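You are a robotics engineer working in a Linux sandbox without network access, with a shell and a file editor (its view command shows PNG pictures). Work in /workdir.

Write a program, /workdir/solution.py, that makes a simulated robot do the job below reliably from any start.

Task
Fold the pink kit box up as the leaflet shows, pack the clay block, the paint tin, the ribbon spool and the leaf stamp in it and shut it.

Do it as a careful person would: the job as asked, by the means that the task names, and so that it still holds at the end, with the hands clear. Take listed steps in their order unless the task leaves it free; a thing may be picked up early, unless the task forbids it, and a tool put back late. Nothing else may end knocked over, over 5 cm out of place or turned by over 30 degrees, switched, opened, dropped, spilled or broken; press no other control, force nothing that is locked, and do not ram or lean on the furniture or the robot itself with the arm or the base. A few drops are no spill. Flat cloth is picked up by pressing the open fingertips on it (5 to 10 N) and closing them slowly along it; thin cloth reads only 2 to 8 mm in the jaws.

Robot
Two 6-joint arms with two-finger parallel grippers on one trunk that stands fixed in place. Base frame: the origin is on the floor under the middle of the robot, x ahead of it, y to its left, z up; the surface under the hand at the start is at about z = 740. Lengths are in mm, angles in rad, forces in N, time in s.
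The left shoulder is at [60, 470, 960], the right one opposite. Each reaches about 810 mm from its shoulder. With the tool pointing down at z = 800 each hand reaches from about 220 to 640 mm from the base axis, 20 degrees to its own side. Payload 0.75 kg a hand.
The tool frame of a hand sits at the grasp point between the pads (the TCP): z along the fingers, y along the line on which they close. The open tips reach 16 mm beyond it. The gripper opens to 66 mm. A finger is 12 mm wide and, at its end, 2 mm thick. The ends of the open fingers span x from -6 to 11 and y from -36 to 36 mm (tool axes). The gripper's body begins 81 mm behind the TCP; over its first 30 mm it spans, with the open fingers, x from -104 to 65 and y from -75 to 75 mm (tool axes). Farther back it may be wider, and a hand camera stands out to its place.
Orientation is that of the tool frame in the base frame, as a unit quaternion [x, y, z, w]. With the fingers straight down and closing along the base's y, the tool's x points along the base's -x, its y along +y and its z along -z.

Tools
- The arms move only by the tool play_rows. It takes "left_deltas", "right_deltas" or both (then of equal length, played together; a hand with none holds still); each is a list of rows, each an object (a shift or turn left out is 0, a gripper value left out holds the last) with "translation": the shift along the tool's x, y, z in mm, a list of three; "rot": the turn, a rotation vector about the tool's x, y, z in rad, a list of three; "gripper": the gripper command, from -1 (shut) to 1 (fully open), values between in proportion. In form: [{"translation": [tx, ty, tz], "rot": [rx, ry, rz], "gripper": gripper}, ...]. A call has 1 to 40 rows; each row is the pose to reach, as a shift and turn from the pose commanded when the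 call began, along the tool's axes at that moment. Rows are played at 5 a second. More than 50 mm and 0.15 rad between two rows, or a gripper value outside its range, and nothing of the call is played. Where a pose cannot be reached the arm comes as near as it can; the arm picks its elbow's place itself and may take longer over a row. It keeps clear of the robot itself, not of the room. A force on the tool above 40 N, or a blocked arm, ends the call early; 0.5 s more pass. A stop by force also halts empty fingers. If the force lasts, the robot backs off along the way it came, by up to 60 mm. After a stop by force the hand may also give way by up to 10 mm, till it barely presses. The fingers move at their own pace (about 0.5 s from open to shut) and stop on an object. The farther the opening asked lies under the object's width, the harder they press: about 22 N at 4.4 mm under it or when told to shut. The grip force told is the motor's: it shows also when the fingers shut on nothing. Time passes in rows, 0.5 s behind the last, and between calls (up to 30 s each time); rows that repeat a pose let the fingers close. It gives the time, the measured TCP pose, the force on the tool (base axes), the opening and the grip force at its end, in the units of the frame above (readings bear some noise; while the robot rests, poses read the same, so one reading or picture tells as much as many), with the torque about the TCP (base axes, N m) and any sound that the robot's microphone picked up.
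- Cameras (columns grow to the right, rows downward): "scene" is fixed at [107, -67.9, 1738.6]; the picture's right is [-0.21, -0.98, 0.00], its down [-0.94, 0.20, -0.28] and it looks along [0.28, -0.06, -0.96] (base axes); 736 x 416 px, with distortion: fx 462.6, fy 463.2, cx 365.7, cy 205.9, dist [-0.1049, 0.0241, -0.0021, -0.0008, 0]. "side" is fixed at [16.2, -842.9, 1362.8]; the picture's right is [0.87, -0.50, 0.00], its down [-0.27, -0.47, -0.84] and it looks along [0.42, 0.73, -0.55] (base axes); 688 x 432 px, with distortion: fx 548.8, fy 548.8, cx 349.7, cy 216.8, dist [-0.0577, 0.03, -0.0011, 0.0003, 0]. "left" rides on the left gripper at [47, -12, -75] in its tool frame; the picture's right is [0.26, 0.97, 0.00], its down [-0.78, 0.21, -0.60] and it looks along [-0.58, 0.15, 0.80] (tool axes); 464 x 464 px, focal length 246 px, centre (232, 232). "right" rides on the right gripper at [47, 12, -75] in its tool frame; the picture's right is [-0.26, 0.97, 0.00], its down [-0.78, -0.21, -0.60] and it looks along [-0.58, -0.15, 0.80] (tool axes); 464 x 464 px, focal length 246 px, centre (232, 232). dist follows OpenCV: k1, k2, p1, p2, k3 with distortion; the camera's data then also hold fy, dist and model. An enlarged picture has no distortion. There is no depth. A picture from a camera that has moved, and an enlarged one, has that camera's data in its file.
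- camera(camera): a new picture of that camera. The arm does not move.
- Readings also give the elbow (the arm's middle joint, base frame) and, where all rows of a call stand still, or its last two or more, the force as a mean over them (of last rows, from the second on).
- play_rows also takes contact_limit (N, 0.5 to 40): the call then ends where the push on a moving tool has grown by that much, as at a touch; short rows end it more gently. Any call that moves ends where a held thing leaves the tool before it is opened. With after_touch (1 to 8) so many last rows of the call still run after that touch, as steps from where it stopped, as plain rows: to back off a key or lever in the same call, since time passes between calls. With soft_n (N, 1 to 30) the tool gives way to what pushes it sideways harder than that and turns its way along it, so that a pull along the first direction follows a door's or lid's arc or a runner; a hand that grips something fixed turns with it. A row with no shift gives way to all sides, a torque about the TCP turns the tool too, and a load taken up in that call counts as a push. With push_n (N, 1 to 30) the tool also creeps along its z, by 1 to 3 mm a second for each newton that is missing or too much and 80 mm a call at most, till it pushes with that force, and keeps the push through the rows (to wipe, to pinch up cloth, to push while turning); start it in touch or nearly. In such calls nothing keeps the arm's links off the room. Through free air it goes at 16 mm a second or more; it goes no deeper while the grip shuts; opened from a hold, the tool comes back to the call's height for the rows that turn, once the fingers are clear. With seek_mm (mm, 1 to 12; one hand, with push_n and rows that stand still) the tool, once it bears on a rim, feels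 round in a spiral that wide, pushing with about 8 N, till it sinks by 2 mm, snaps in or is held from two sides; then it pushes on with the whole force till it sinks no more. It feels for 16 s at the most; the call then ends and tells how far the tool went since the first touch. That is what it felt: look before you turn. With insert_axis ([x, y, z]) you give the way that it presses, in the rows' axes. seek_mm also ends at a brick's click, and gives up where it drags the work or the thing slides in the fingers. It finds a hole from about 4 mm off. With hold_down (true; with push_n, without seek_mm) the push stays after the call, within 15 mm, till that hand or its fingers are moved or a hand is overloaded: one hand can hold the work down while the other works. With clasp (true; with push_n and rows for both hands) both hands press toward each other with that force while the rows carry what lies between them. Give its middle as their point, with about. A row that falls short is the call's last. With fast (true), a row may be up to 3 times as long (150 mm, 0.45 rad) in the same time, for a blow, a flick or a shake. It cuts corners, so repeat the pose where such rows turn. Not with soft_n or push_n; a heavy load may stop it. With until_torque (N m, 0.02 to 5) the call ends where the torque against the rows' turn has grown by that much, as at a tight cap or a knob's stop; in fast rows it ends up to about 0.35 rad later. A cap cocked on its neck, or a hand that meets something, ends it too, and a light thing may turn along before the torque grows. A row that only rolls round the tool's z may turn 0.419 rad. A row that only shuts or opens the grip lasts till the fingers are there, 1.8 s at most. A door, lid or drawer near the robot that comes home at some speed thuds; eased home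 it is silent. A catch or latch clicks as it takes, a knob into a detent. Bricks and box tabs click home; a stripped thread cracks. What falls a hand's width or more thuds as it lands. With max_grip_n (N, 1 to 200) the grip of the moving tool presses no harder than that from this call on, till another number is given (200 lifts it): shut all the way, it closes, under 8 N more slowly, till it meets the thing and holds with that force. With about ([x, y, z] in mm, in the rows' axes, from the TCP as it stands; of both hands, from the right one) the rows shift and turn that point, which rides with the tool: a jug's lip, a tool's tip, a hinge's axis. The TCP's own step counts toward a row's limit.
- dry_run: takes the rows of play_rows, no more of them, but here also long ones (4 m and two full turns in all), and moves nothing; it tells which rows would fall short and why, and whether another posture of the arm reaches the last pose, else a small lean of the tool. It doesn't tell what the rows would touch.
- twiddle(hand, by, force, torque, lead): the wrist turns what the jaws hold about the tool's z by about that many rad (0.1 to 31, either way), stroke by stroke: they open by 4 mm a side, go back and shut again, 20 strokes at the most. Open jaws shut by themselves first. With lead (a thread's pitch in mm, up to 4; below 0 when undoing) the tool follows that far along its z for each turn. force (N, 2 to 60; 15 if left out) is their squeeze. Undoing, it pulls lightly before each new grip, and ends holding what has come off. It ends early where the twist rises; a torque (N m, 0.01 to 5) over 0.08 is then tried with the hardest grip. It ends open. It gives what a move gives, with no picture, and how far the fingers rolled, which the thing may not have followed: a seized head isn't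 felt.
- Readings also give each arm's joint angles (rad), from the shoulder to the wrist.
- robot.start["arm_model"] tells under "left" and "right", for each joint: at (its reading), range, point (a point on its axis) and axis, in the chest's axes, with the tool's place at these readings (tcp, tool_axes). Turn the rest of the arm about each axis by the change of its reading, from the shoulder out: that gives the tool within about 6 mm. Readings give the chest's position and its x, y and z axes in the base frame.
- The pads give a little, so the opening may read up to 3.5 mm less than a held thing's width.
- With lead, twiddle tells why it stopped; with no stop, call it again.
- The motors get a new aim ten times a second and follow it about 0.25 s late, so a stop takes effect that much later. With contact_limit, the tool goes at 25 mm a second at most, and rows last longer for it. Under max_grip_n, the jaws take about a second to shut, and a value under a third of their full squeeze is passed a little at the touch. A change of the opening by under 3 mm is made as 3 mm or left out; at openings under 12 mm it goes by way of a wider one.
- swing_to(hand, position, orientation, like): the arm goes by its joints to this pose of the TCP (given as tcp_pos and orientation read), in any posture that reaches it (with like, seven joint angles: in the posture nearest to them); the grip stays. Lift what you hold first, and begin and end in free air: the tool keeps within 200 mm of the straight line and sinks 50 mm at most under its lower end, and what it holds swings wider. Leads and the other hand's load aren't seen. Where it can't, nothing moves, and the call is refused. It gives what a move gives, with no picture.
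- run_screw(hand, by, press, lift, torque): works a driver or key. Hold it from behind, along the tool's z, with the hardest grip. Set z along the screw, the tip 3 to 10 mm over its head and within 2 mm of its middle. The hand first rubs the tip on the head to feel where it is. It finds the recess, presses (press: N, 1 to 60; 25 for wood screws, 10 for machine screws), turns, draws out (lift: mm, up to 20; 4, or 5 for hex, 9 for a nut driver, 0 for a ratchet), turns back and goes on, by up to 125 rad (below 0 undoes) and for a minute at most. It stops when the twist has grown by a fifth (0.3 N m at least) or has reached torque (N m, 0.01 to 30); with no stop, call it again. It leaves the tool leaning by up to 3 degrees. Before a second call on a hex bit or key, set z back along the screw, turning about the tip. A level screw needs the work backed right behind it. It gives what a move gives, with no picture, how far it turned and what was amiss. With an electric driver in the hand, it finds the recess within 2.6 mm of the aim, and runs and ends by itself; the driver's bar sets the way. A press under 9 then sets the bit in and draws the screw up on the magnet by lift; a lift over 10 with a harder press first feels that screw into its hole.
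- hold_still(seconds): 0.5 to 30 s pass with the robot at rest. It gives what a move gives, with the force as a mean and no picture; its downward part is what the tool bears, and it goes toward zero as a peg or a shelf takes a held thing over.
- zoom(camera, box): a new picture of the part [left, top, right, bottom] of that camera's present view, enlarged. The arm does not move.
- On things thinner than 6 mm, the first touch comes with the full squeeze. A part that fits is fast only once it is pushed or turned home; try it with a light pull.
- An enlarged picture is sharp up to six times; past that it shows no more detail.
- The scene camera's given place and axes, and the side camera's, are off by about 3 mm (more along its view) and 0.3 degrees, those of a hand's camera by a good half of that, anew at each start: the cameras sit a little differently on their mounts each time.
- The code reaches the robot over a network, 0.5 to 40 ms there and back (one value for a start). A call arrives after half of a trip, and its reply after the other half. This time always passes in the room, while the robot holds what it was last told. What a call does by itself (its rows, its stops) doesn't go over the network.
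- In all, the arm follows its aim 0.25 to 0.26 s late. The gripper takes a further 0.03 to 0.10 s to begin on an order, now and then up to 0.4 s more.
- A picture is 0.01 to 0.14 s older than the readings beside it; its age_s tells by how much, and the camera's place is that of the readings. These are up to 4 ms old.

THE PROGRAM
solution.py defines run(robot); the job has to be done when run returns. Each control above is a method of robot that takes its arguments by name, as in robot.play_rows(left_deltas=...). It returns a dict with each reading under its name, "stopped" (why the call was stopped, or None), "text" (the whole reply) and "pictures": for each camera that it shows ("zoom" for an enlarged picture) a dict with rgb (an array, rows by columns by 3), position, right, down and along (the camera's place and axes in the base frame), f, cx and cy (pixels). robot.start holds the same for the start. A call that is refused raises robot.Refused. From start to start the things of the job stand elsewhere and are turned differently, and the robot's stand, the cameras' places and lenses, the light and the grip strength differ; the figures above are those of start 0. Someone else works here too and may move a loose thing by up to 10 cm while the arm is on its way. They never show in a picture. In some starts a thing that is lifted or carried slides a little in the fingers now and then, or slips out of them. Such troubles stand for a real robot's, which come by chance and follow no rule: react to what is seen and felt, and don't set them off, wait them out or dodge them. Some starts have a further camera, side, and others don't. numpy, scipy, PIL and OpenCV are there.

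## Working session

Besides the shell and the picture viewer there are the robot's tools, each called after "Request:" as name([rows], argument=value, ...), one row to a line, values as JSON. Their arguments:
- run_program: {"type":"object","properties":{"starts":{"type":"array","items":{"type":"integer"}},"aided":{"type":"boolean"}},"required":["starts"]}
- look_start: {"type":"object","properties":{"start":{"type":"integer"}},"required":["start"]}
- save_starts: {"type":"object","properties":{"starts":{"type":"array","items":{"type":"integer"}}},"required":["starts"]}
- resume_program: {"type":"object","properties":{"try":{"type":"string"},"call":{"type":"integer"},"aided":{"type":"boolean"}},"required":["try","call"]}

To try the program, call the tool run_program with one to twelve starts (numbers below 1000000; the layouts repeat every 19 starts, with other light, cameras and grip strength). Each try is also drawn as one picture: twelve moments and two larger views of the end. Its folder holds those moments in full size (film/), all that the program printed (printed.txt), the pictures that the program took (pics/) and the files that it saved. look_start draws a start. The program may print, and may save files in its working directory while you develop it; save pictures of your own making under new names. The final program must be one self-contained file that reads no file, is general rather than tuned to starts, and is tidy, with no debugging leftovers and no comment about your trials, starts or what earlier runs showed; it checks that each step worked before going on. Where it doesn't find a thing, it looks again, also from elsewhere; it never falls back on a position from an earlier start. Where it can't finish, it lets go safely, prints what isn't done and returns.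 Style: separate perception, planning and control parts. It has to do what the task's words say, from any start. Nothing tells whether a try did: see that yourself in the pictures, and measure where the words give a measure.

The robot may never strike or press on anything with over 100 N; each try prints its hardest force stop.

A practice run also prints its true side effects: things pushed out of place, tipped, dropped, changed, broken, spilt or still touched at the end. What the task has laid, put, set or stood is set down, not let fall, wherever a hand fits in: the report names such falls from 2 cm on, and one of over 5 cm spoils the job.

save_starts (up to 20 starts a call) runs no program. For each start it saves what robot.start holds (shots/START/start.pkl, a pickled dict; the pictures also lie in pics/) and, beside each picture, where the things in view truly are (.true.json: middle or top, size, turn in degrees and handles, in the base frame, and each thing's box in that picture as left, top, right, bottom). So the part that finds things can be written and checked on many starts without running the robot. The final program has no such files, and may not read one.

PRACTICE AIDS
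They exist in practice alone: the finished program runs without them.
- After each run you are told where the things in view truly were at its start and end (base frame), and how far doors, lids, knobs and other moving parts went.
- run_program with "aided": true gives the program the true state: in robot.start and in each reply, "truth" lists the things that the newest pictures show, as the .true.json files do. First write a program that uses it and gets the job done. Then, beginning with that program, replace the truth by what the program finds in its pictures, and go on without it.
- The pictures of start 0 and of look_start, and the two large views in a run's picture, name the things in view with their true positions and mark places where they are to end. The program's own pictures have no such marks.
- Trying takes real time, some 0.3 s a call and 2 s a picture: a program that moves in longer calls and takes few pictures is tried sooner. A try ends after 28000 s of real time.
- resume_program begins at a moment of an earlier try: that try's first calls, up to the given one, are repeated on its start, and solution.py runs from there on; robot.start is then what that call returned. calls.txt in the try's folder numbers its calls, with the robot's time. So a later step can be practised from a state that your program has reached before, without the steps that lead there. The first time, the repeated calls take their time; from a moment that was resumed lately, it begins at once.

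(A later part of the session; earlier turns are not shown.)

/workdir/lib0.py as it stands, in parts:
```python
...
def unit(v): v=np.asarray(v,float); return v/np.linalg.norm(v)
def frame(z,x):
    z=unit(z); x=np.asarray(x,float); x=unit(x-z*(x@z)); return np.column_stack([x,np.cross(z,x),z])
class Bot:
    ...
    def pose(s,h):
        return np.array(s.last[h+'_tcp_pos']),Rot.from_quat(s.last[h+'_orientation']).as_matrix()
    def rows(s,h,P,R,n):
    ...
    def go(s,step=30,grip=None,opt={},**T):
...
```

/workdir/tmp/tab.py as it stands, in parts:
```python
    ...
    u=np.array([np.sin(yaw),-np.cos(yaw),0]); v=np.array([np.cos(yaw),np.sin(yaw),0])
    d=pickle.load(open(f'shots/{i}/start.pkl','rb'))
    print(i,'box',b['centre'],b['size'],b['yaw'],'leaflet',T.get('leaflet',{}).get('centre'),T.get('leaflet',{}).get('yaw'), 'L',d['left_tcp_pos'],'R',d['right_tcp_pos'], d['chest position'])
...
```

Request:
run_program(starts=[6])

```text
start 6: the program ran to its end; ended at 2 s after 6 calls; force stops 0; side effects: none; picture: runs/005_start6/film.png
truly, at the start (base frame, mm): pink kit box middle [301.0, -93.0, 741.0], turned 125.0 degrees; clay block middle [422.0, 122.0, 749.0], turned -45.0 degrees; pink kit box inside top [300.0, -94.0, 743.0], turned 125.0 degrees; paint tin middle [507.0, 63.0, 749.0], turned -158.0 degrees; ribbon spool middle [435.0, -231.0, 749.0], turned -169.0 degrees; leaf stamp middle [621.0, -104.0, 749.0], turned -129.0 degrees; pink kit box left side middle [365.0, -183.0, 741.0], turned to 0.0 degrees (shut 90.0, open 0.0); pink kit box left back ear middle [271.0, -250.0, 741.0], turned to 0.0 degrees (shut 90.0, open 0.0); pink kit box left front ear middle [461.0, -116.0, 741.0], turned to -0.0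 degrees (shut 90.0, open 0.0); pink kit box back wall middle [206.0, -160.0, 741.0], turned to -0.0 degrees (shut 90.0, open 0.0); pink kit box front wall middle [396.0, -26.0, 741.0], turned to -0.0 degrees (shut 90.0, open 0.0); pink kit box right front ear middle [333.0, 65.0, 741.0], turned to -0.0 degrees (shut 90.0, open 0.0); pink kit box wall top middle [418.0, -10.0, 741.0], turned to -0.0 degrees (shut 90.0, open 0.0); pink kit box right side middle [237.0, -3.0, 741.0], turned to 0.0 degrees (shut 90.0, open 0.0); leaflet middle [490.0, -468.0, 873.0], turned -142.0 degrees; pink kit box inner wall middle [440.0, 5.0, 741.0], turned to 0.0 degrees (shut 90.0, open 0.0)
truly, at the end (base frame, mm): pink kit box middle [301.0, -93.0, 741.0], turned 125.0 degrees; clay block middle [422.0, 122.0, 749.0], turned -45.0 degrees; pink kit box inside top [300.0, -94.0, 743.0], turned 125.0 degrees; paint tin middle [507.0, 63.0, 749.0], turned -158.0 degrees; ribbon spool middle [435.0, -231.0, 749.0], turned -169.0 degrees; leaf stamp middle [621.0, -104.0, 749.0], turned -129.0 degrees; pink kit box left side middle [365.0, -183.0, 741.0], turned to 0.0 degrees (shut 90.0, open 0.0); pink kit box back wall middle [206.0, -160.0, 741.0], turned to -0.0 degrees (shut 90.0, open 0.0); pink kit box front wall middle [396.0, -26.0, 741.0], turned to -0.0 degrees (shut 90.0, open 0.0); pink kit box right side middle [237.0, -3.0, 741.0], turned to 0.0 degrees (shut 90.0, open 0.0); pink kit box left back ear middle [271.0, -250.0, 741.0], turned to 0.0 degrees (shut 90.0, open 0.0); pink kit box wall top middle [418.0, -10.0, 741.0], turned to -0.0 degrees (shut 90.0, open 0.0); pink kit box left front ear middle [461.0, -116.0, 741.0], turned to -0.0 degrees (shut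 90.0, open 0.0); pink kit box inner wall middle [440.0, 5.0, 741.0], turned to 0.0 degrees (shut 90.0, open 0.0); pink kit box right front ear middle [333.0, 65.0, 741.0], turned to -0.0 degrees (shut 90.0, open 0.0); pink kit box lid middle [116.0, -224.0, 741.0], turned to 0.0 degrees (shut 90.0, open 0.0)
truly, parts that move: pink kit box left side turns from 90 (shut) to 0 (open) degrees: 0 at the start, 0 to 0 on the way, 0 at the end; pink kit box left back ear turns from 90 (shut) to 0 (open) degrees: 0 at the start, 0 to 0 on the way, 0 at the end; pink kit box left front ear turns from 90 (shut) to 0 (open) degrees: -0 at the start, -0 to -0 on the way, -0 at the end; pink kit box back wall turns from 90 (shut) to 0 (open) degrees: -0 at the start, -0 to -0 on the way, -0 at the end; pink kit box front wall turns from 90 (shut) to 0 (open) degrees: -0 at the start, -0 to -0 on the way, -0 at the end; pink kit box right front ear turns from 90 (shut) to 0 (open) degrees: -0 at the start, -0 to -0 on the way, -0 at the end; pink kit box wall top turns from 90 (shut) to 0 (open) degrees: -0 at the start, -0 to -0 on the way, -0 at the end; pink kit box right side turns from 90 (shut) to 0 (open) degrees: 0 at the start, 0 to 0 on the way, 0 at the end
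right cmd [ 300. -120.  900.] got [ 302.1 -121.2  908.3] rot err [ 0.5 -0.5  0. ] F [2.0, 1.5, 2.8] None
left cmd [ 330.  200. 1000.] got [330.  195.9 994.3] rot err [ 0.6  0.7 -0.1] F [6.3, -5.8, 1.7] None
```

```bash
cd /workdir; python3 -c "
from PIL import Image
import glob
f=sorted(glob.glob('runs/005_start6/pics/*zoom.png'))
W=Image.new('RGB',(416*3+688,736))
for i,x in enumerate(f[1:4]): W.paste(Image.open(x).rotate(-90,expand=True),(416*(2-i),0))
W.paste(Image.open(f[4]),(416*3,0))
W.save('tmp/a.png')"
```

```text
(no output)
```

View /workdir/tmp/a.png

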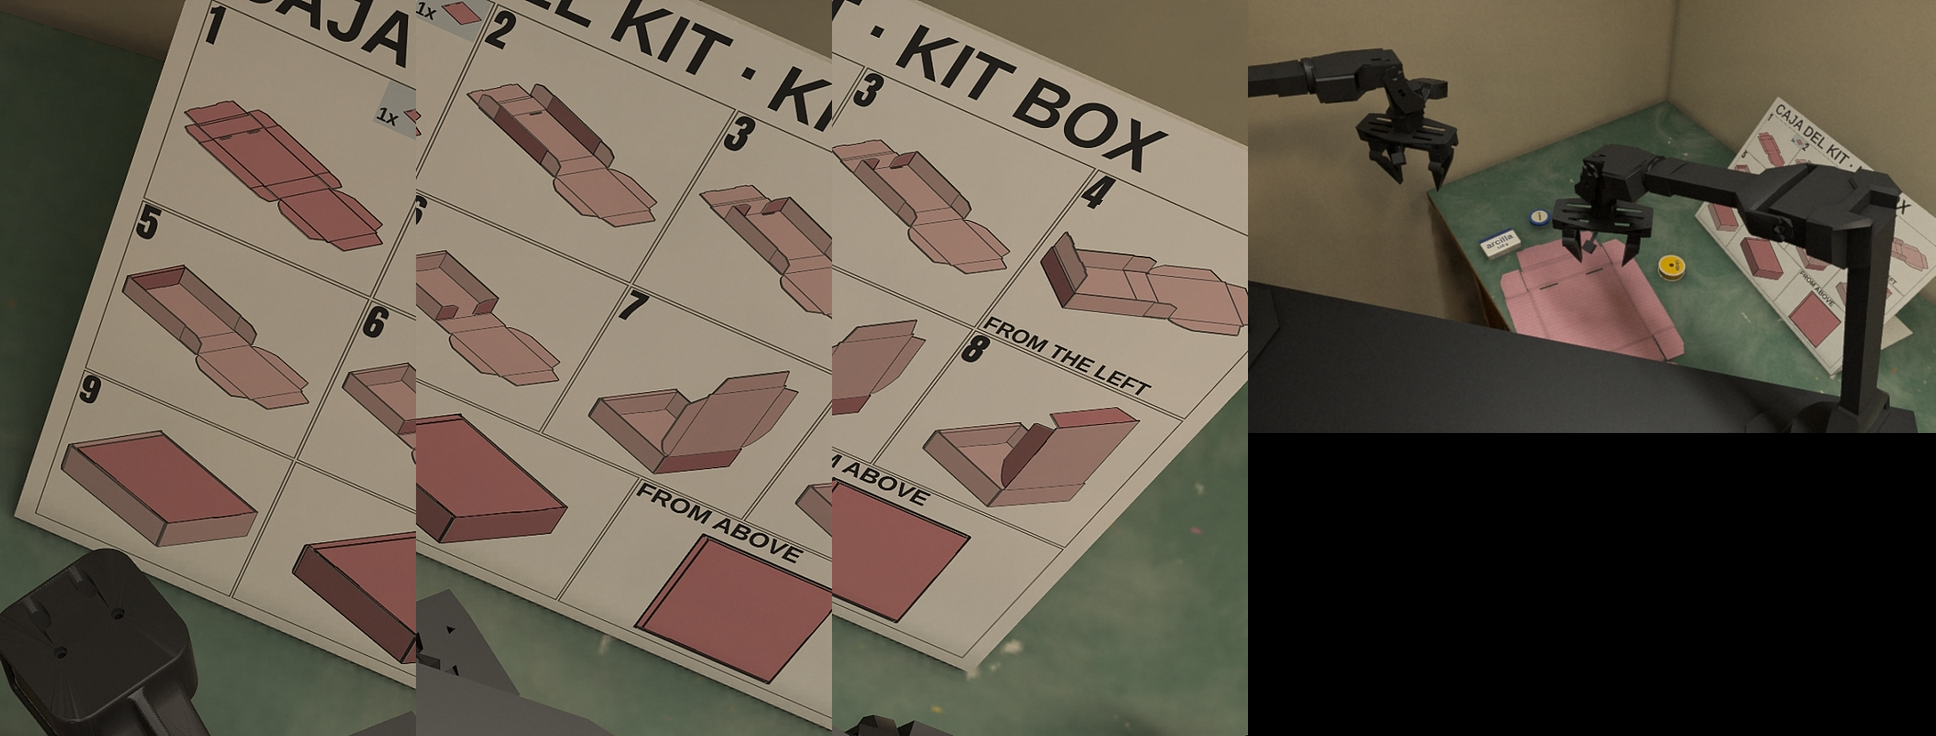

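```bash
cd /workdir; cat > tmp/cam.py <<'E'
import numpy as np, cv2, json
def project(p,P):
    P=np.asarray(P,float); d=P-np.array(p['position'])
    z=d@np.array(p['along']); x=d@np.array(p['right'])/z; y=d@np.array(p['down'])/z
    if p.get('dist') is not None:
        k1,k2,p1,p2,k3=p['dist']; r2=x*x+y*y; g=1+k1*r2+k2*r2**2+k3*r2**3
        x,y=x*g+2*p1*x*y+p2*(r2+2*x*x),y*g+p1*(r2+2*y*y)+2*p2*x*y
    return np.stack([p['cx']+p['f']*x,p['cy']+p.get('fy',p['f'])*y],-1)
def load(f):
    p=json.load(open(f[:-3]+'json')); p['rgb']=cv2.imread(f)[...,::-1]; return p
def ortho(p,z,x0=0,x1=900,y0=-800,y1=500,s=2.):
    X,Y=np.meshgrid(np.arange(x1,x0,-s),np.arange(y1,y0,-s),indexing='ij')
    uv=project(p,np.stack([X,Y,np.full_like(X,z)],-1)).astype(np.float32)
    return cv2.remap(np.ascontiguousarray(p['rgb']),uv[...,0]-.5,uv[...,1]-.5,cv2.INTER_LINEAR)
E
cat > tmp/o.py <<'E'
import sys; sys.path.insert(0,'tmp')
from cam import *
import pickle
ims=[]
for i in [0,2,6,11,13,14,17,18,9]:
    p=pickle.load(open(f'shots/{i}/start.pkl','rb'))['pictures']['scene']
    o=ortho(p,740,x0=0,x1=1000,y0=-800,y1=450)
    for x in range(0,1000,100): cv2.line(o,(0,(1000-x)//2),(o.shape[1],(1000-x)//2),(255,255,255) if x%500==0 else (120,120,120),1)
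    for y in range(-800,450,100): cv2.line(o,((450-y)//2,0),((450-y)//2,o.shape[0]),(255,255,255) if y%500==0 else (120,120,120),1)
    cv2.putText(o,str(i),(5,25),0,0.8,(255,255,0),2)
    ims.append(o)
cv2.imwrite('tmp/a.png',np.vstack([np.hstack(ims[i:i+3]) for i in (0,3,6)])[...,::-1])
E
python3 tmp/o.py; python3 -c "import mujoco" ; python3 -c "import matplotlib"; which gcc g++ cc
```

```text
Traceback (most recent call last):
  File "<string>", line 1, in <module>
    import matplotlib
ModuleNotFoundError: No module named 'matplotlib'
which: no gcc in (/usr/local/sbin:/usr/local/bin:/usr/sbin:/usr/bin:/sbin:/bin)
which: no g++ in (/usr/local/sbin:/usr/local/bin:/usr/sbin:/usr/bin:/sbin:/bin)
which: no cc in (/usr/local/sbin:/usr/local/bin:/usr/sbin:/usr/bin:/sbin:/bin)
```

View /workdir/tmp/a.png

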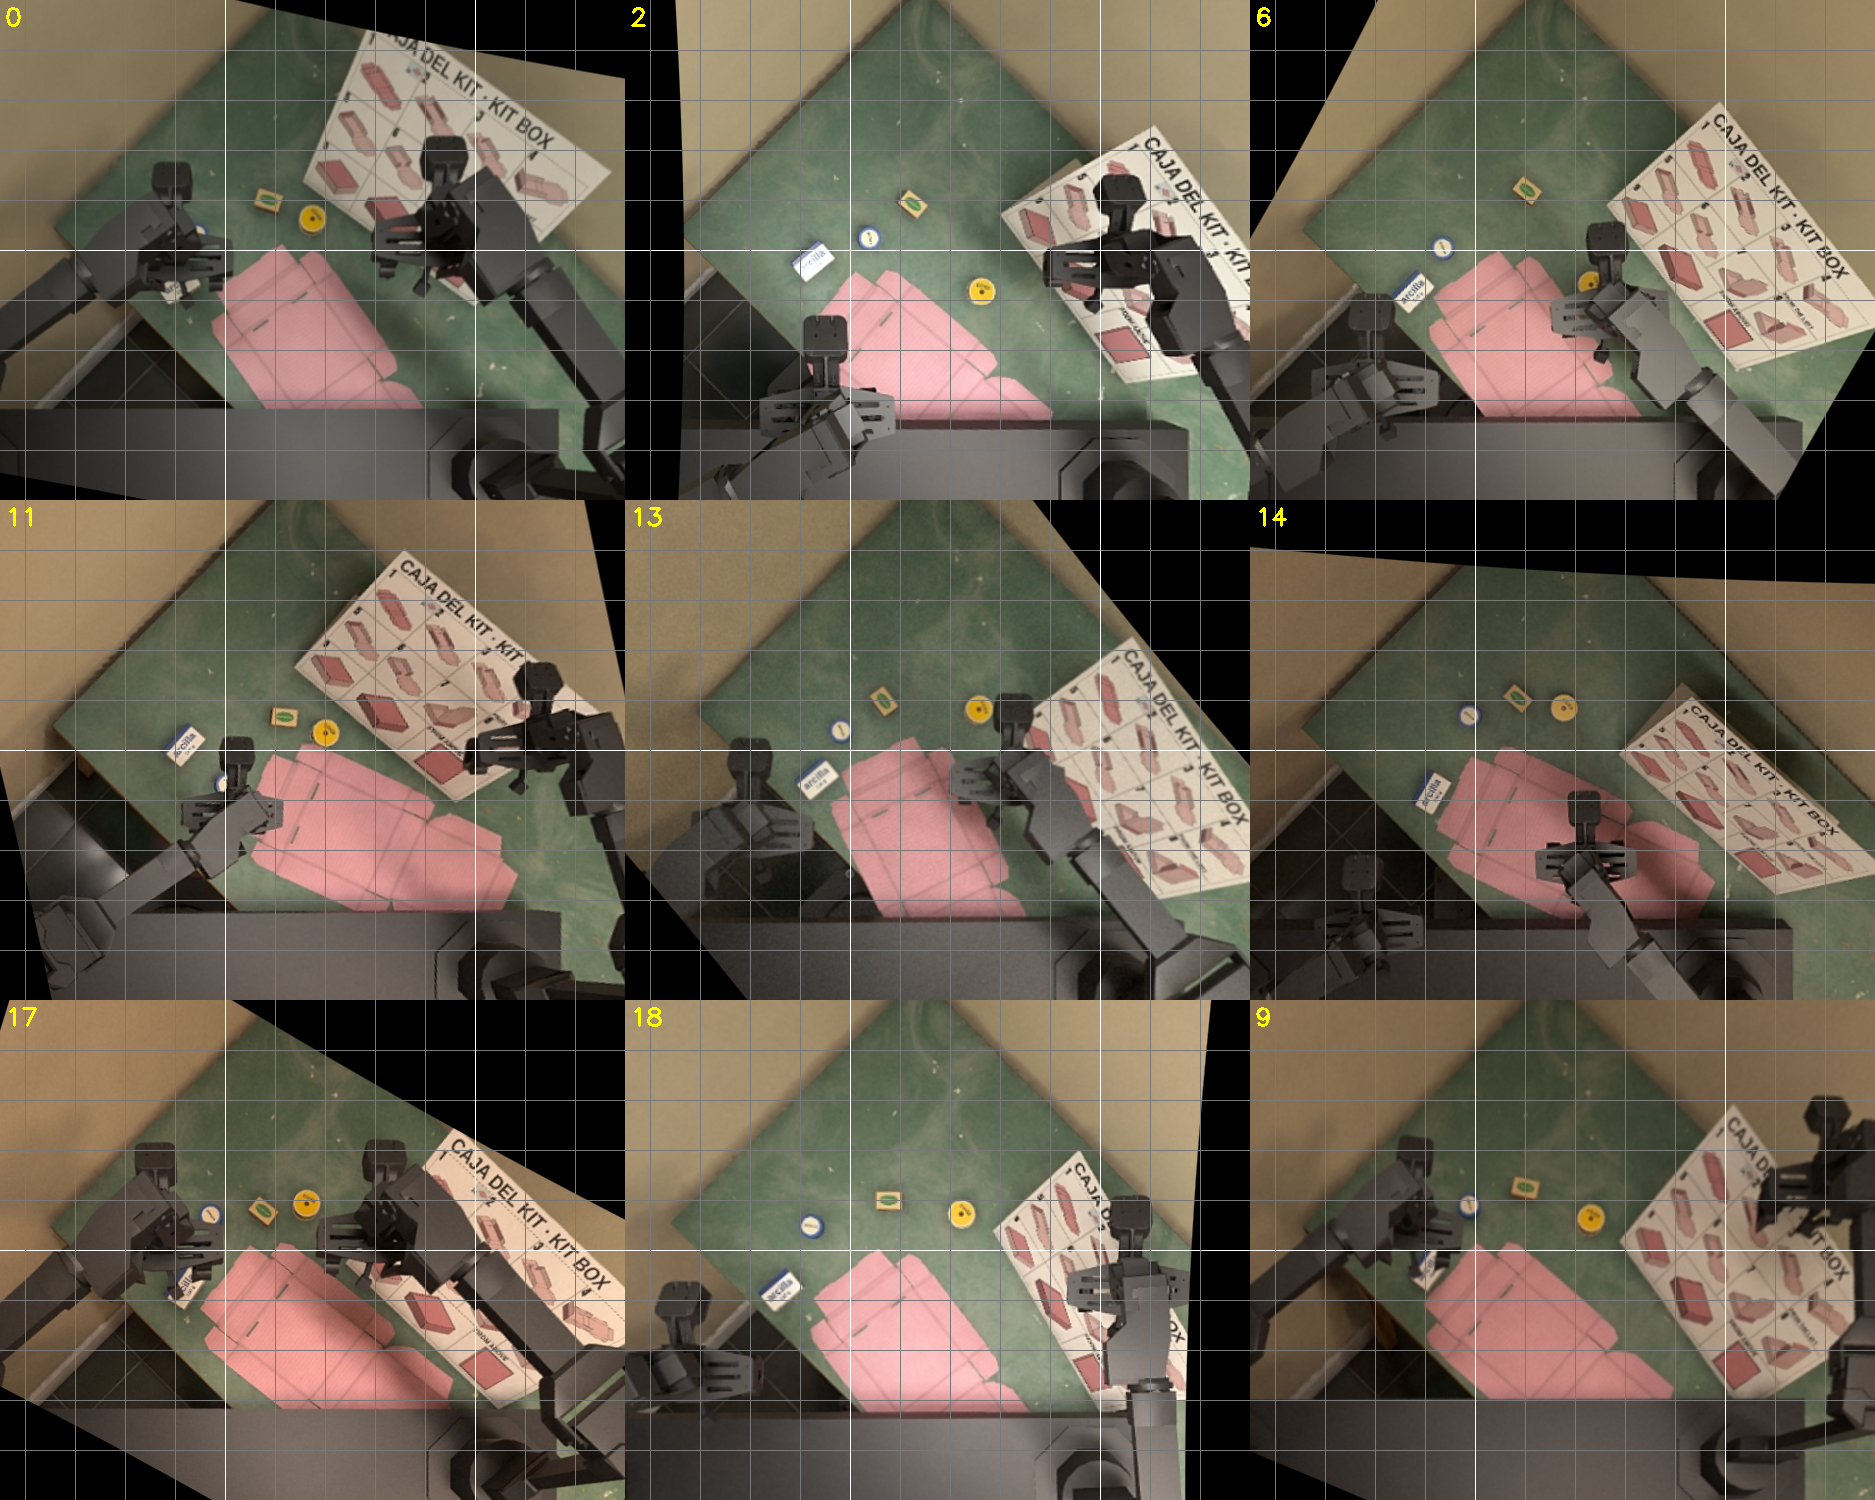

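```bash
cd /workdir; cat > solution.py <<'E'
import sys; sys.path.insert(0,'/workdir'); sys.path.insert(0,'/workdir/tmp')
from lib0 import *
from cam import project
def run(robot):
    b=Bot(robot)
    r=b.go(right=([330,-560,1100],frame([0,0,-1],[-1,0,0])),left=([330,300,1000],frame([0,0,-1],[-1,0,0])))
    p=robot.camera(camera='scene')['pictures']['scene']
    yaw=np.radians(155); u=np.array([np.sin(yaw),-np.cos(yaw),0]); v=np.array([np.cos(yaw),np.sin(yaw),0]); c=np.array([334,-234,741])
    for a in (150,40,-70,-180,-290):
        for bb in (-70,70):
            x,y=project(p,c+a*u+bb*v)
            r=robot.zoom(camera='scene',box=[int(x-80),int(y-45),int(x+80),int(y+45)])
    print([ (t['name'],t.get('centre'),t.get('pivot'),t.get('handles')) for t in r['truth'] if 'lid' in t['name']])
E
```

```text
(no output)
```

Request:
run_program(starts=[11], aided=true)

```text
start 11: the program ran to its end; ended at 3 s after 12 calls; force stops 0; side effects: none; picture: runs/006_start11/film.png
truly, at the start (base frame, mm): pink kit box middle [334.0, -234.0, 741.0], turned 155.0 degrees; clay block middle [505.0, 86.0, 749.0], turned -42.0 degrees; pink kit box inside top [333.0, -236.0, 743.0], turned 155.0 degrees; paint tin middle [425.0, 1.0, 749.0], turned -160.0 degrees; ribbon spool middle [527.0, -194.0, 749.0], turned -135.0 degrees; leaf stamp middle [558.0, -113.0, 749.0], turned -96.0 degrees; pink kit box inner wall middle [405.0, -80.0, 741.0], turned to 0.0 degrees (shut 90.0, open 0.0); leaflet middle [598.0, -358.0, 873.0], turned -130.0 degrees; pink kit box right front ear middle [283.0, -81.0, 741.0], turned to -0.0 degrees (shut 90.0, open 0.0); pink kit box wall top middle [394.0, -104.0, 741.0], turned to -0.0 degrees (shut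 90.0, open 0.0); pink kit box front wall middle [382.0, -129.0, 741.0], turned to -0.0 degrees (shut 90.0, open 0.0); pink kit box left side middle [434.0, -281.0, 741.0], turned to 0.0 degrees (shut 90.0, open 0.0); pink kit box left back ear middle [385.0, -385.0, 741.0], turned to 0.0 degrees (shut 90.0, open 0.0); pink kit box back wall middle [285.0, -339.0, 741.0], turned to -0.0 degrees (shut 90.0, open 0.0); pink kit box left lid wing middle [328.0, -485.0, 741.0], turned to 0.0 degrees (shut 90.0, open 0.0); pink kit box left front ear middle [483.0, -174.0, 741.0], turned to -0.0 degrees (shut 90.0, open 0.0)
truly, at the end (base frame, mm): pink kit box middle [334.0, -234.0, 741.0], turned 155.0 degrees; clay block middle [505.0, 86.0, 749.0], turned -42.0 degrees; pink kit box inside top [333.0, -236.0, 743.0], turned 155.0 degrees; paint tin middle [425.0, 1.0, 749.0], turned -160.0 degrees; ribbon spool middle [527.0, -194.0, 749.0], turned -135.0 degrees; leaf stamp middle [558.0, -113.0, 749.0], turned -96.0 degrees; pink kit box left lid wing middle [328.0, -485.0, 741.0], turned to 0.0 degrees (shut 90.0, open 0.0); pink kit box lid flap middle [194.0, -536.0, 741.0], turned to 0.0 degrees (shut 90.0, open 0.0); pink kit box lid middle [238.0, -440.0, 741.0], turned to 0.0 degrees (shut 90.0, open 0.0); pink kit box left back ear middle [385.0, -385.0, 741.0], turned to 0.0 degrees (shut 90.0, open 0.0); pink kit box back wall middle [285.0, -339.0, 741.0], turned to -0.0 degrees (shut 90.0, open 0.0); pink kit box right lid wing middle [146.0, -400.0, 741.0], turned to 0.0 degrees (shut 90.0, open 0.0); leaflet middle [598.0, -358.0, 873.0], turned -130.0 degrees
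truly, parts that move: pink kit box inner wall turns from 90 (shut) to 0 (open) degrees: 0 at the start, 0 to 0 on the way, 0 at the end; pink kit box right front ear turns from 90 (shut) to 0 (open) degrees: -0 at the start, -0 to -0 on the way, -0 at the end; pink kit box wall top turns from 90 (shut) to 0 (open) degrees: -0 at the start, -0 to -0 on the way, -0 at the end; pink kit box front wall turns from 90 (shut) to 0 (open) degrees: -0 at the start, -0 to -0 on the way, -0 at the end; pink kit box left side turns from 90 (shut) to 0 (open) degrees: 0 at the start, 0 to 0 on the way, 0 at the end; pink kit box left back ear turns from 90 (shut) to 0 (open) degrees: 0 at the start, 0 to 0 on the way, 0 at the end; pink kit box back wall turns from 90 (shut) to 0 (open) degrees: -0 at the start, -0 to -0 on the way, -0 at the end; pink kit box left lid wing turns from 90 (shut) to 0 (open) degrees: 0 at the start, 0 to 0 on the way, 0 at the end
right cmd [ 330. -560. 1100.] got [ 331.8 -562.2 1094.6] rot err [ 0.7  0.5 -0.1] F [7.0, -1.9, 2.7] None
left cmd [ 330.  300. 1000.] got [332.  298.8 998.2] rot err [-0.2  0.7 -0.1] F [5.9, -4.1, 1.8] None
[('pink kit box left lid wing', [328.0, -485.0, 741.0], [313.0, -474.0, 741.0], [[336.0, -500.0, 741.0]]), ('pink kit box lid flap', [194.0, -536.0, 741.0], [202.0, -518.0, 741.0], [[189.0, -547.0, 741.0]]), ('pink kit box lid', [238.0, -440.0, 741.0], [275.0, -361.0, 741.0], None), ('pink kit box right lid wing', [146.0, -400.0, 741.0], [164.0, -405.0, 741.0], [[129.0, -404.0, 741.0]])]
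```

```bash
cd /workdir; cat > tmp/o2.py <<'E'
import sys,glob; sys.path.insert(0,'tmp')
from cam import *
yaw=np.radians(155); u=np.array([np.sin(yaw),-np.cos(yaw),0]); v=np.array([np.cos(yaw),np.sin(yaw),0]); c=np.array([334,-234,742.5])
s=3.
U,V=np.meshgrid(np.arange(-380,220,1/s),np.arange(160,-160,-1/s))
P=c+U[...,None]*u+V[...,None]*v
W=np.zeros(U.shape+(3,),np.uint8)
for f in sorted(glob.glob('runs/006_start11/pics/*zoom.png')):
    p=load(f); uv=project(p,P).astype(np.float32)
    o=cv2.remap(np.ascontiguousarray(p['rgb']),uv[...,0]-.5,uv[...,1]-.5,cv2.INTER_LINEAR)
    m=(uv[...,0]>2)&(uv[...,0]<733)&(uv[...,1]>2)&(uv[...,1]<413)
    W[m]=o[m]
cv2.imwrite('tmp/blank_raw.png',W[...,::-1])
for a in range(-380,220,20):
    x=int((a+380)*s); cv2.line(W,(x,0),(x,12),(255,255,255)); cv2.putText(W,str(a),(x-12,26),0,0.35,(255,255,0))
for a in range(-160,160,20):
    y=int((160-a)*s); cv2.line(W,(0,y),(12,y),(255,255,255)); cv2.putText(W,str(a),(14,y+4),0,0.35,(255,255,0))
cv2.imwrite('tmp/a.png',W[...,::-1])
E
python3 tmp/o2.py; python3 -c "import mujoco; print(mujoco.__version__)"
```

```text
3.10.0
```

View /workdir/tmp/a.png

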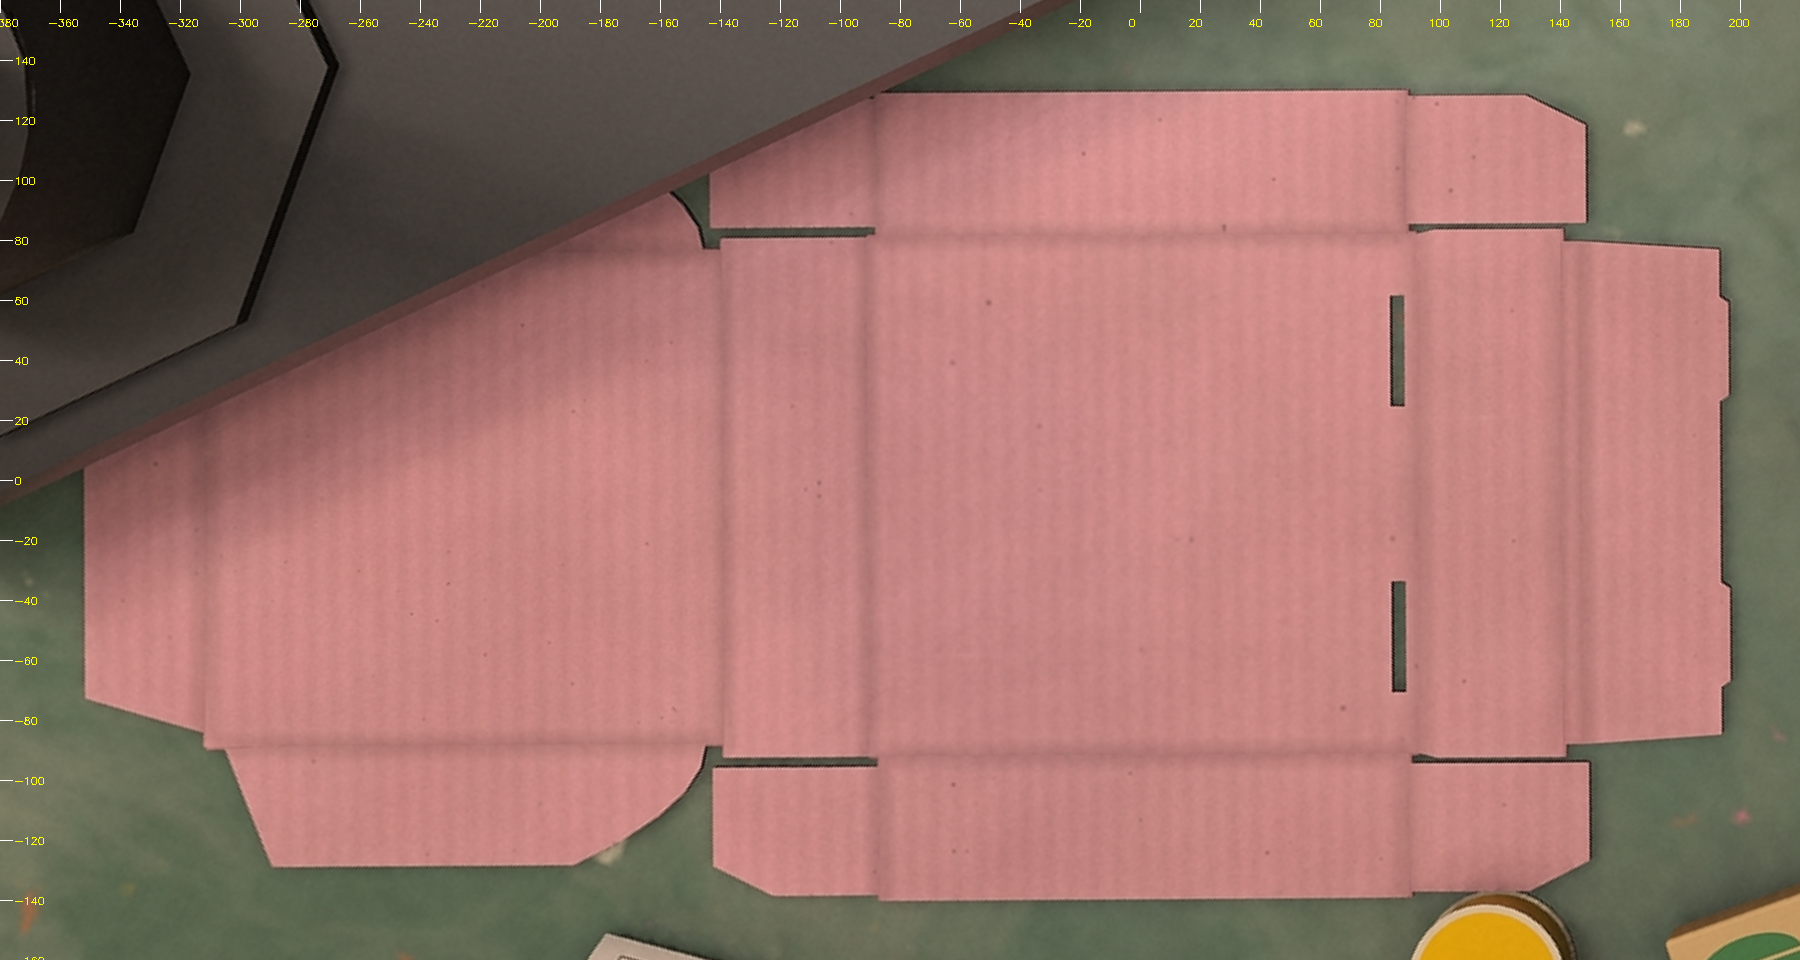

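```bash
cd /workdir; cat > tmp/flat.py <<'E'
import sys; sys.path.insert(0,'/workdir/tmp')
from cam import *
from scipy.optimize import least_squares
from scipy.spatial.transform import Rotation as Rot
from scipy import ndimage as ndi
def mirror(h): return h+[(a,-b) for a,b in h[::-1]]
def flip(h): return [(a,-b) for a,b in h[::-1]]
FE=[(88.5,90),(148.5,90),(148.5,123),(128,133),(88.5,133)]
BE=[(-88.5,90),(-88.5,133),(-123.5,133),(-143.5,123),(-143.5,90)]
SW=[(-88.5,86.5),(88.5,86.5),(88.5,134.5),(-88.5,134.5)]
WG=[(-146,82.5),(-147,91),(-152,99),(-162,108),(-176,117),(-190,123.5),(-290,124),(-306,82.5)]
POLY=[mirror([(91.5,86.5),(-91.5,86.5)]),FE,flip(FE),BE,flip(BE),SW,flip(SW),WG,flip(WG),
 mirror([(140,88),(98,88),(91.5,86.5)]),mirror([(193,81),(140,84.5)]),[(193,29.5),(196,31.5),(196,62),(193,64)],flip([(193,29.5),(196,31.5),(196,62),(193,64)]),
 mirror([(-91.5,86.5),(-140,86.5)]),mirror([(-140,83),(-312.5,83)]),mirror([(-312.5,80),(-352.5,68)])]
S=4; O=np.array([450,250])
M=np.zeros((500*S,750*S),np.uint8)
for p in POLY: cv2.fillPoly(M,[np.round(((np.array(p)+O)*S-.5)*16).astype(np.int32)],1,shift=4)
for s in(1,-1): cv2.fillPoly(M,[np.round(((np.array([(83,29.5*s),(87.5,29.5*s),(87.5,66*s),(83,66*s)])+O)*S-.5)*16).astype(np.int32)],0,shift=4)
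SDF=(ndi.distance_transform_edt(1-M)-ndi.distance_transform_edt(M))/S
def sdf(q): return ndi.map_coordinates(SDF,[(q[:,1]+O[1])*S-.5,(q[:,0]+O[0])*S-.5],order=1,mode='nearest')
def edges(rgb):
    f=cv2.GaussianBlur(rgb.astype(np.float32),(0,0),0.8); r,g,b=f[...,0],f[...,1],f[...,2]
    q=np.log((r+4)/(g+4)); br=f.max(2)
    pink=(q>0.28)&(br>45)&(b>g*0.72); green=(q<0.02)&(br>30)&(g>b)
    gd=ndi.distance_transform_edt(~green); pd=ndi.distance_transform_edt(~pink)
    d=r-g; 
    loc=(cv2.dilate(d,np.ones((7,7)))+cv2.erode(d,np.ones((7,7))))/2
    m=(d>loc); e=m^ndi.binary_erosion(m)
    ys,xs=np.nonzero(e&(gd<3.5)&(pd<3.5))
    return np.stack([xs,ys],1)+.5
def rays(p,uv):
    xy=np.stack([(uv[:,0]-p['cx'])/p['f'],(uv[:,1]-p['cy'])/p.get('fy',p['f'])],1)
    if p.get('dist') is not None: xy=cv2.undistortPoints(xy[:,None].astype(np.float64),np.eye(3),np.array(p['dist'],float))[:,0]
    return xy[:,:1]*np.array(p['right'])+xy[:,1:]*np.array(p['down'])+np.array(p['along'])
def fit(p,c,yaw,tcp):
    uv=edges(p['rgb']); D=rays(p,uv); B=Rot.from_euler('z',yaw-90,degrees=True).as_matrix()
    def res(x,D=D):
        R=Rot.from_rotvec(x[3:]/57.3).as_matrix(); o=tcp+x[:3]+R@(np.array(p['position'])-tcp); d=D@R.T
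        t=(742.5-o[2])/np.minimum(d[:,2],-.1); P=o+t[:,None]*d
        return np.r_[sdf(((P-c)@B)[:,:2])*200/t,x[:3]/10,x[3:]/4]
    x=np.zeros(6)
    for fs in (15,6,2,0.7): x=least_squares(res,x,loss='cauchy',f_scale=fs).x
    r=res(x)[:-6]
    return x,len(r),np.mean(abs(r)<1),np.median(abs(r))
if __name__=='__main__':
    import pickle
    np.set_printoptions(precision=1,suppress=True)
    for i in range(19):
        d=pickle.load(open(f'shots/{i}/start.pkl','rb')); T={t['name']:t for t in json.load(open(f'shots/{i}/pics/000_scene.true.json'))['things']}
        b=T['pink kit box']
        for h in('left','right','scene'):
            tcp=np.array(d[h+'_tcp_pos']) if h!='scene' else np.array(b['centre'])
            x,n,a,m=fit(d['pictures'][h],np.array(b['centre']),b['yaw'],tcp); print(i,h,x,n,round(a,2),round(m,2),end='  |  ')
        print()
E
python3 tmp/flat.py
```

```text
0 left [ 2.2  1.  -0.3 -0.1  0.5 -0.2] 366 0.92 0.29  |  0 right [ 4.2  0.3  0.7 -2.   0.  -1. ] 289 0.9 0.26  |  0 scene [ 0.5  4.3  2.  -0.1  0.6 -0.3] 369 0.89 0.14  |  
1 left [-3.  -3.   3.6 -2.3  0.3  1. ] 448 0.81 0.31  |  1 right [ 5.6 -0.4  0.2 -0.2  0.7  3.1] 551 0.81 0.38  |  1 scene [ 3.2 -2.4  4.7  0.2  0.6  0.7] 180 0.95 0.12  |  
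2 left [246.6 -65.6 -18.3   9.1  44.5   2.9] 302 0.39 1.41  |  2 right [-43.   50.   -2.2 -27.    0.4  24.3] 131 0.09 9.17  |  2 scene [ 28.6 -37.1 104.1  33.1  36.3 -24.7] 343 0.1 4.0  |  
3 left [ 2.2 -2.3  4.  -1.7  1.1 -0.1] 347 0.68 0.37  |  3 right [ 2.6  0.5 -0.7  1.   1.4 -4.4] 521 0.75 0.4  |  3 scene [-1.2 -6.9 43.1 17.5 48.4  2.3] 231 0.49 1.08  |  
4 left [-2.4  1.8 -0.8  0.5  0.1  1.3] 437 0.89 0.27  |  4 right [ 58.5 192.6  57.3 -36.4  12.3  -6.5] 363 0.69 0.53  |  4 scene [-7.4 -2.7  3.7 -0.7  0.3  0.2] 404 0.95 0.14  |  
5 left [-1.1 -3.2  1.3 -0.3 -1.6  3.9] 328 0.99 0.26  |  5 right [ 1.4 -1.1  2.5  3.6  2.5 -3. ] 555 0.88 0.34  |  5 scene [  13.7  -98.4 -167.5  -15.5   11.6   -7. ] 316 0.62 0.3  |  
6 left [-0.  -0.4  9.4  1.2  0.  -1.2] 332 0.95 0.28  |  6 right [-1.1  1.9  4.5 -0.7 -1.6  4.9] 328 0.87 0.3  |  6 scene [-28.5  -3.2 -36.8   3.8  37.5   3.7] 342 0.41 1.81  |  
7 left [-7.2 -8.5  0.9 -2.8 -0.7  2.2] 365 0.88 0.29  |  7 right [175.2  -9.9 -26.6  -0.1  37.7   5.7] 100 0.6 0.67  |  7 scene [-39.5 -18.9   3.6 -10.6  54.5  -3.6] 196 0.54 0.82  |  
8 left [   8.8 -220.5   90.7   35.8    3.5   -1.2] 224 0.55 0.78  |  8 right [-2.4  7.2  4.4 -1.5 -4.8  0.6] 456 0.9 0.28  |  8 scene [-7.4 -0.8  9.1 -0.3  0.5  0.3] 287 1.0 0.13  |  
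9 left [ 3.3  0.2  3.5  1.8 -1.1 -6.1] 312 0.83 0.29  |  9 right [  2.7 181.4 -69.6 -18.8 -13.6  19. ] 148 0.09 8.79  |  9 scene [-1.5  4.8 -0.2 -0.6  0.   0.3] 257 0.98 0.12  |  
10 left [  0.2 -12.1   1.5  -2.4  -0.2  -1.1] 85 0.99 0.25  |  10 right [-3.1  6.7  2.3  6.   0.5 -3.2] 392 0.99 0.28  |  10 scene [ 3.9  6.6  4.8 -0.2  0.2  0.4] 323 1.0 0.11  |  
11 left [-2.4  1.3 -0.6 -3.3 -0.1 -0.3] 25 1.0 0.28  |  11 right [ 2.1 -3.1  0.9  1.3  2.7  1.8] 598 0.94 0.33  |  11 scene [-4.4  4.5  6.  -0.4 -0.5 -0.1] 294 0.93 0.12  |  
12 left [-2.2 -3.1  0.9 -1.  -0.   4.5] 404 1.0 0.27  |  12 right [ 0.3  1.2  1.   1.8 -0.   0.8] 522 0.99 0.27  |  12 scene [ -8.2  61.7 -67.8  16.4  -2.2 -51. ] 745 0.12 7.58  |  
13 left [-0.1 -1.4  3.3  0.1  0.5 -2.8] 248 0.99 0.29  |  13 right [26.9 23.  23.3 -6.5  6.8 -4.5] 391 0.76 0.36  |  13 scene [ 4.7  3.8  4.9  3.2  0.4 -0.2] 285 1.0 0.15  |  
14 left [ 2.8  0.3 11.2 -0.2  2.1  1.4] 261 0.8 0.32  |  14 right [ 1.8 -0.6  2.2  0.4  0.2  1.7] 550 0.93 0.33  |  14 scene [ 5.   0.8  3.9  0.3  1.4 -0.2] 391 0.93 0.12  |  
15 left [ 0.5 -3.2  3.6 -1.5  0.9  3.3] 375 0.8 0.33  |  15 right [ 6.   0.3 -0.2 -2.8 -0.6  0.6] 380 0.94 0.26  |  15 scene [-3.3  3.2  3.3 -1.  -0.4 -0.2] 198 1.0 0.1  |  
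16 left [ 1.1  0.5 14.6  1.7 -1.4 -0.9] 27 0.56 0.51  |  16 right [ 1.8 -1.3  3.2  2.1  0.6 -3.9] 538 0.92 0.3  |  16 scene [ 198.3 -260.7 -401.9  -14.8   -8.5   -0.6] 258 0.67 0.55  |  
17 left [ 2.   5.7 -0.8  3.3  0.7  3.5] 302 0.78 0.29  |  17 right [ 3.3 -7.1  3.2 -0.3  2.4 -1.3] 532 1.0 0.3  |  17 scene [ 0.  -1.1  1.7 -0.3 -0.3  0.6] 377 0.86 0.14  |  
18 left [-0.9  3.4  6.3 -1.7  3.5  0.4] 346 0.92 0.27  |  18 right [0. 0. 0. 0. 0. 0.] 0 nan nan  |  18 scene [-49.7  -7.7 -38.7  -6.8  39.3   8.9] 411 0.34 2.73  |  
numpy/_core/fromnumeric.py:3860: RuntimeWarning: Mean of empty slice.
  return _methods._mean(a, axis=axis, dtype=dtype,
numpy/_core/_methods.py:144: RuntimeWarning: invalid value encountered in scalar divide
  ret = ret.dtype.type(ret / rcount)
```

```bash
cd /workdir; cat > solution.py <<'E'
import sys; sys.path.insert(0,'/workdir'); sys.path.insert(0,'/workdir/tmp')
from lib0 import *
from cam import project
import json
def run(robot):
    b=Bot(robot); p=robot.start['pictures']['side']
    P=np.array([360,-150,900.]); 
    out=[]
    b.go(left=([300,250,1000],frame([0,0,-1],[-1,0,0])))
    d=unit(P+[0,0,60]-p['position']); z=unit(np.array([0,0,-1])-d*(-d[2])); s=np.cross(d,z)
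    for x,g in((-d,1),(-d,-1),(s*np.sign(-s[0]),-1)):
        r=b.go(right=(P,frame(z,x)),grip=g); r=robot.hold_still(seconds=0.6); b.last=r
        q=project(p,P-60*z)
        robot.zoom(camera='side',box=[int(q[0]-110),int(q[1]-70),int(q[0]+110),int(q[1]+70)])
        out.append([b.pose('right')[0].tolist(),b.pose('right')[1].tolist()]); print(r['right_finger_gap'])
    robot.camera(camera='right')
    json.dump(out,open('poses.json','w'))
E
```

```text
(no output)
```

Request:
run_program(starts=[6])

```text
start 6: the program ran to its end; ended at 12 s after 11 calls; force stops 0; side effects: none; picture: runs/007_start6/film.png
truly, at the start (base frame, mm): pink kit box middle [301.0, -93.0, 741.0], turned 125.0 degrees; clay block middle [422.0, 122.0, 749.0], turned -45.0 degrees; pink kit box inside top [300.0, -94.0, 743.0], turned 125.0 degrees; paint tin middle [507.0, 63.0, 749.0], turned -158.0 degrees; ribbon spool middle [435.0, -231.0, 749.0], turned -169.0 degrees; leaf stamp middle [621.0, -104.0, 749.0], turned -129.0 degrees; pink kit box left side middle [365.0, -183.0, 741.0], turned to 0.0 degrees (shut 90.0, open 0.0); pink kit box left back ear middle [271.0, -250.0, 741.0], turned to 0.0 degrees (shut 90.0, open 0.0); pink kit box left front ear middle [461.0, -116.0, 741.0], turned to -0.0 degrees (shut 90.0, open 0.0); pink kit box back wall middle [206.0, -160.0, 741.0], turned to -0.0 degrees (shut 90.0, open 0.0); pink kit box front wall middle [396.0, -26.0, 741.0], turned to -0.0 degrees (shut 90.0, open 0.0); pink kit box right front ear middle [333.0, 65.0, 741.0], turned to -0.0 degrees (shut 90.0, open 0.0); pink kit box wall top middle [418.0, -10.0, 741.0], turned to -0.0 degrees (shut 90.0, open 0.0); pink kit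 box right side middle [237.0, -3.0, 741.0], turned to 0.0 degrees (shut 90.0, open 0.0); leaflet middle [490.0, -468.0, 873.0], turned -142.0 degrees; pink kit box inner wall middle [440.0, 5.0, 741.0], turned to 0.0 degrees (shut 90.0, open 0.0)
truly, at the end (base frame, mm): pink kit box middle [301.0, -93.0, 741.0], turned 125.0 degrees; clay block middle [422.0, 122.0, 749.0], turned -45.0 degrees; pink kit box inside top [300.0, -94.0, 743.0], turned 125.0 degrees; paint tin middle [507.0, 63.0, 749.0], turned -158.0 degrees; ribbon spool middle [435.0, -231.0, 749.0], turned -169.0 degrees; leaf stamp middle [621.0, -104.0, 749.0], turned -129.0 degrees; pink kit box left side middle [365.0, -183.0, 741.0], turned to 0.0 degrees (shut 90.0, open 0.0); pink kit box left front ear middle [461.0, -116.0, 741.0], turned to -0.0 degrees (shut 90.0, open 0.0); pink kit box front wall middle [396.0, -26.0, 741.0], turned to -0.0 degrees (shut 90.0, open 0.0); pink kit box left back ear middle [271.0, -250.0, 741.0], turned to 0.0 degrees (shut 90.0, open 0.0); pink kit box wall top middle [418.0, -10.0, 741.0], turned to -0.0 degrees (shut 90.0, open 0.0); pink kit box back wall middle [206.0, -160.0, 741.0], turned to -0.0 degrees (shut 90.0, open 0.0); pink kit box inner wall middle [440.0, 5.0, 741.0], turned to 0.0 degrees (shut 90.0, open 0.0); pink kit box right side middle [237.0, -3.0, 741.0], turned to 0.0 degrees (shut 90.0, open 0.0); pink kit box right front ear middle [333.0, 65.0, 741.0], turned to -0.0 degrees (shut 90.0, open 0.0); pink kit box right back ear middle [143.0, -69.0, 741.0], turned to 0.0 degrees (shut 90.0, open 0.0)
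truly, parts that move: pink kit box left side turns from 90 (shut) to 0 (open) degrees: 0 at the start, 0 to 0 on the way, 0 at the end; pink kit box left back ear turns from 90 (shut) to 0 (open) degrees: 0 at the start, 0 to 0 on the way, 0 at the end; pink kit box left front ear turns from 90 (shut) to 0 (open) degrees: -0 at the start, -0 to -0 on the way, -0 at the end; pink kit box back wall turns from 90 (shut) to 0 (open) degrees: -0 at the start, -0 to -0 on the way, -0 at the end; pink kit box front wall turns from 90 (shut) to 0 (open) degrees: -0 at the start, -0 to -0 on the way, -0 at the end; pink kit box right front ear turns from 90 (shut) to 0 (open) degrees: -0 at the start, -0 to -0 on the way, -0 at the end; pink kit box wall top turns from 90 (shut) to 0 (open) degrees: -0 at the start, -0 to -0 on the way, -0 at the end; pink kit box right side turns from 90 (shut) to 0 (open) degrees: 0 at the start, 0 to 0 on the way, 0 at the end
left cmd [ 300.  250. 1000.] got [300.5 246.1 997. ] rot err [ 0.2  0.5 -0.2] F [5.6, -4.7, 1.7] None
right cmd [ 360. -150.  900.] got [ 358.9 -151.   903.5] rot err [-0.1 -0.7  0. ] F [-9.3, -7.5, -0.9] None
65.9
right cmd [ 360. -150.  900.] got [ 359.3 -150.7  903.1] rot err [ 0.1 -0.6  0.1] F [-5.0, -3.2, 1.2] None
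0.0
right cmd [ 360. -150.  900.] got [ 360.1 -149.6  902.4] rot err [ 0.3 -0.1  0.2] F [-10.0, -6.6, 0.5] None
0.0
```

```bash
cd /workdir; cat > tmp/o3.py <<'E'
import sys,glob; sys.path.insert(0,'tmp')
from cam import *
d='runs/007_start6/'
poses=json.load(open(d+'poses.json'))
ims=[]
for k,(f,(P,R)) in enumerate(zip(sorted(glob.glob(d+'pics/*zoom.png')),poses)):
    p=load(f); P=np.array(P); R=np.array(R); s=3.
    A,Z=np.meshgrid(np.arange(-115,100,1/s),np.arange(-190,35,1/s))
    Q=P+A[...,None]*R[:,1 if k<2 else 0]+Z[...,None]*R[:,2]
    uv=project(p,Q).astype(np.float32)
    o=cv2.remap(np.ascontiguousarray(p['rgb']),uv[...,0]-.5,uv[...,1]-.5,cv2.INTER_LINEAR)
    o=(255*(o/255.)**0.5).astype(np.uint8)
    for a in range(-100,100,20):
        x=int((a+115)*s); cv2.line(o,(x,0),(x,o.shape[0]),(0,200,255) if a==0 else (90,90,140)); cv2.putText(o,str(a),(x-12,16),0,0.4,(255,255,0))
    for a in range(-180,35,20):
        y=int((a+190)*s); cv2.line(o,(0,y),(o.shape[1],y),(0,200,255) if a==0 else (90,90,140)); cv2.putText(o,str(a),(4,y+4),0,0.4,(255,255,0))
    ims.append(o)
cv2.imwrite('tmp/a.png',np.hstack(ims)[...,::-1])
E
python3 tmp/o3.py
```

```text
(no output)
```

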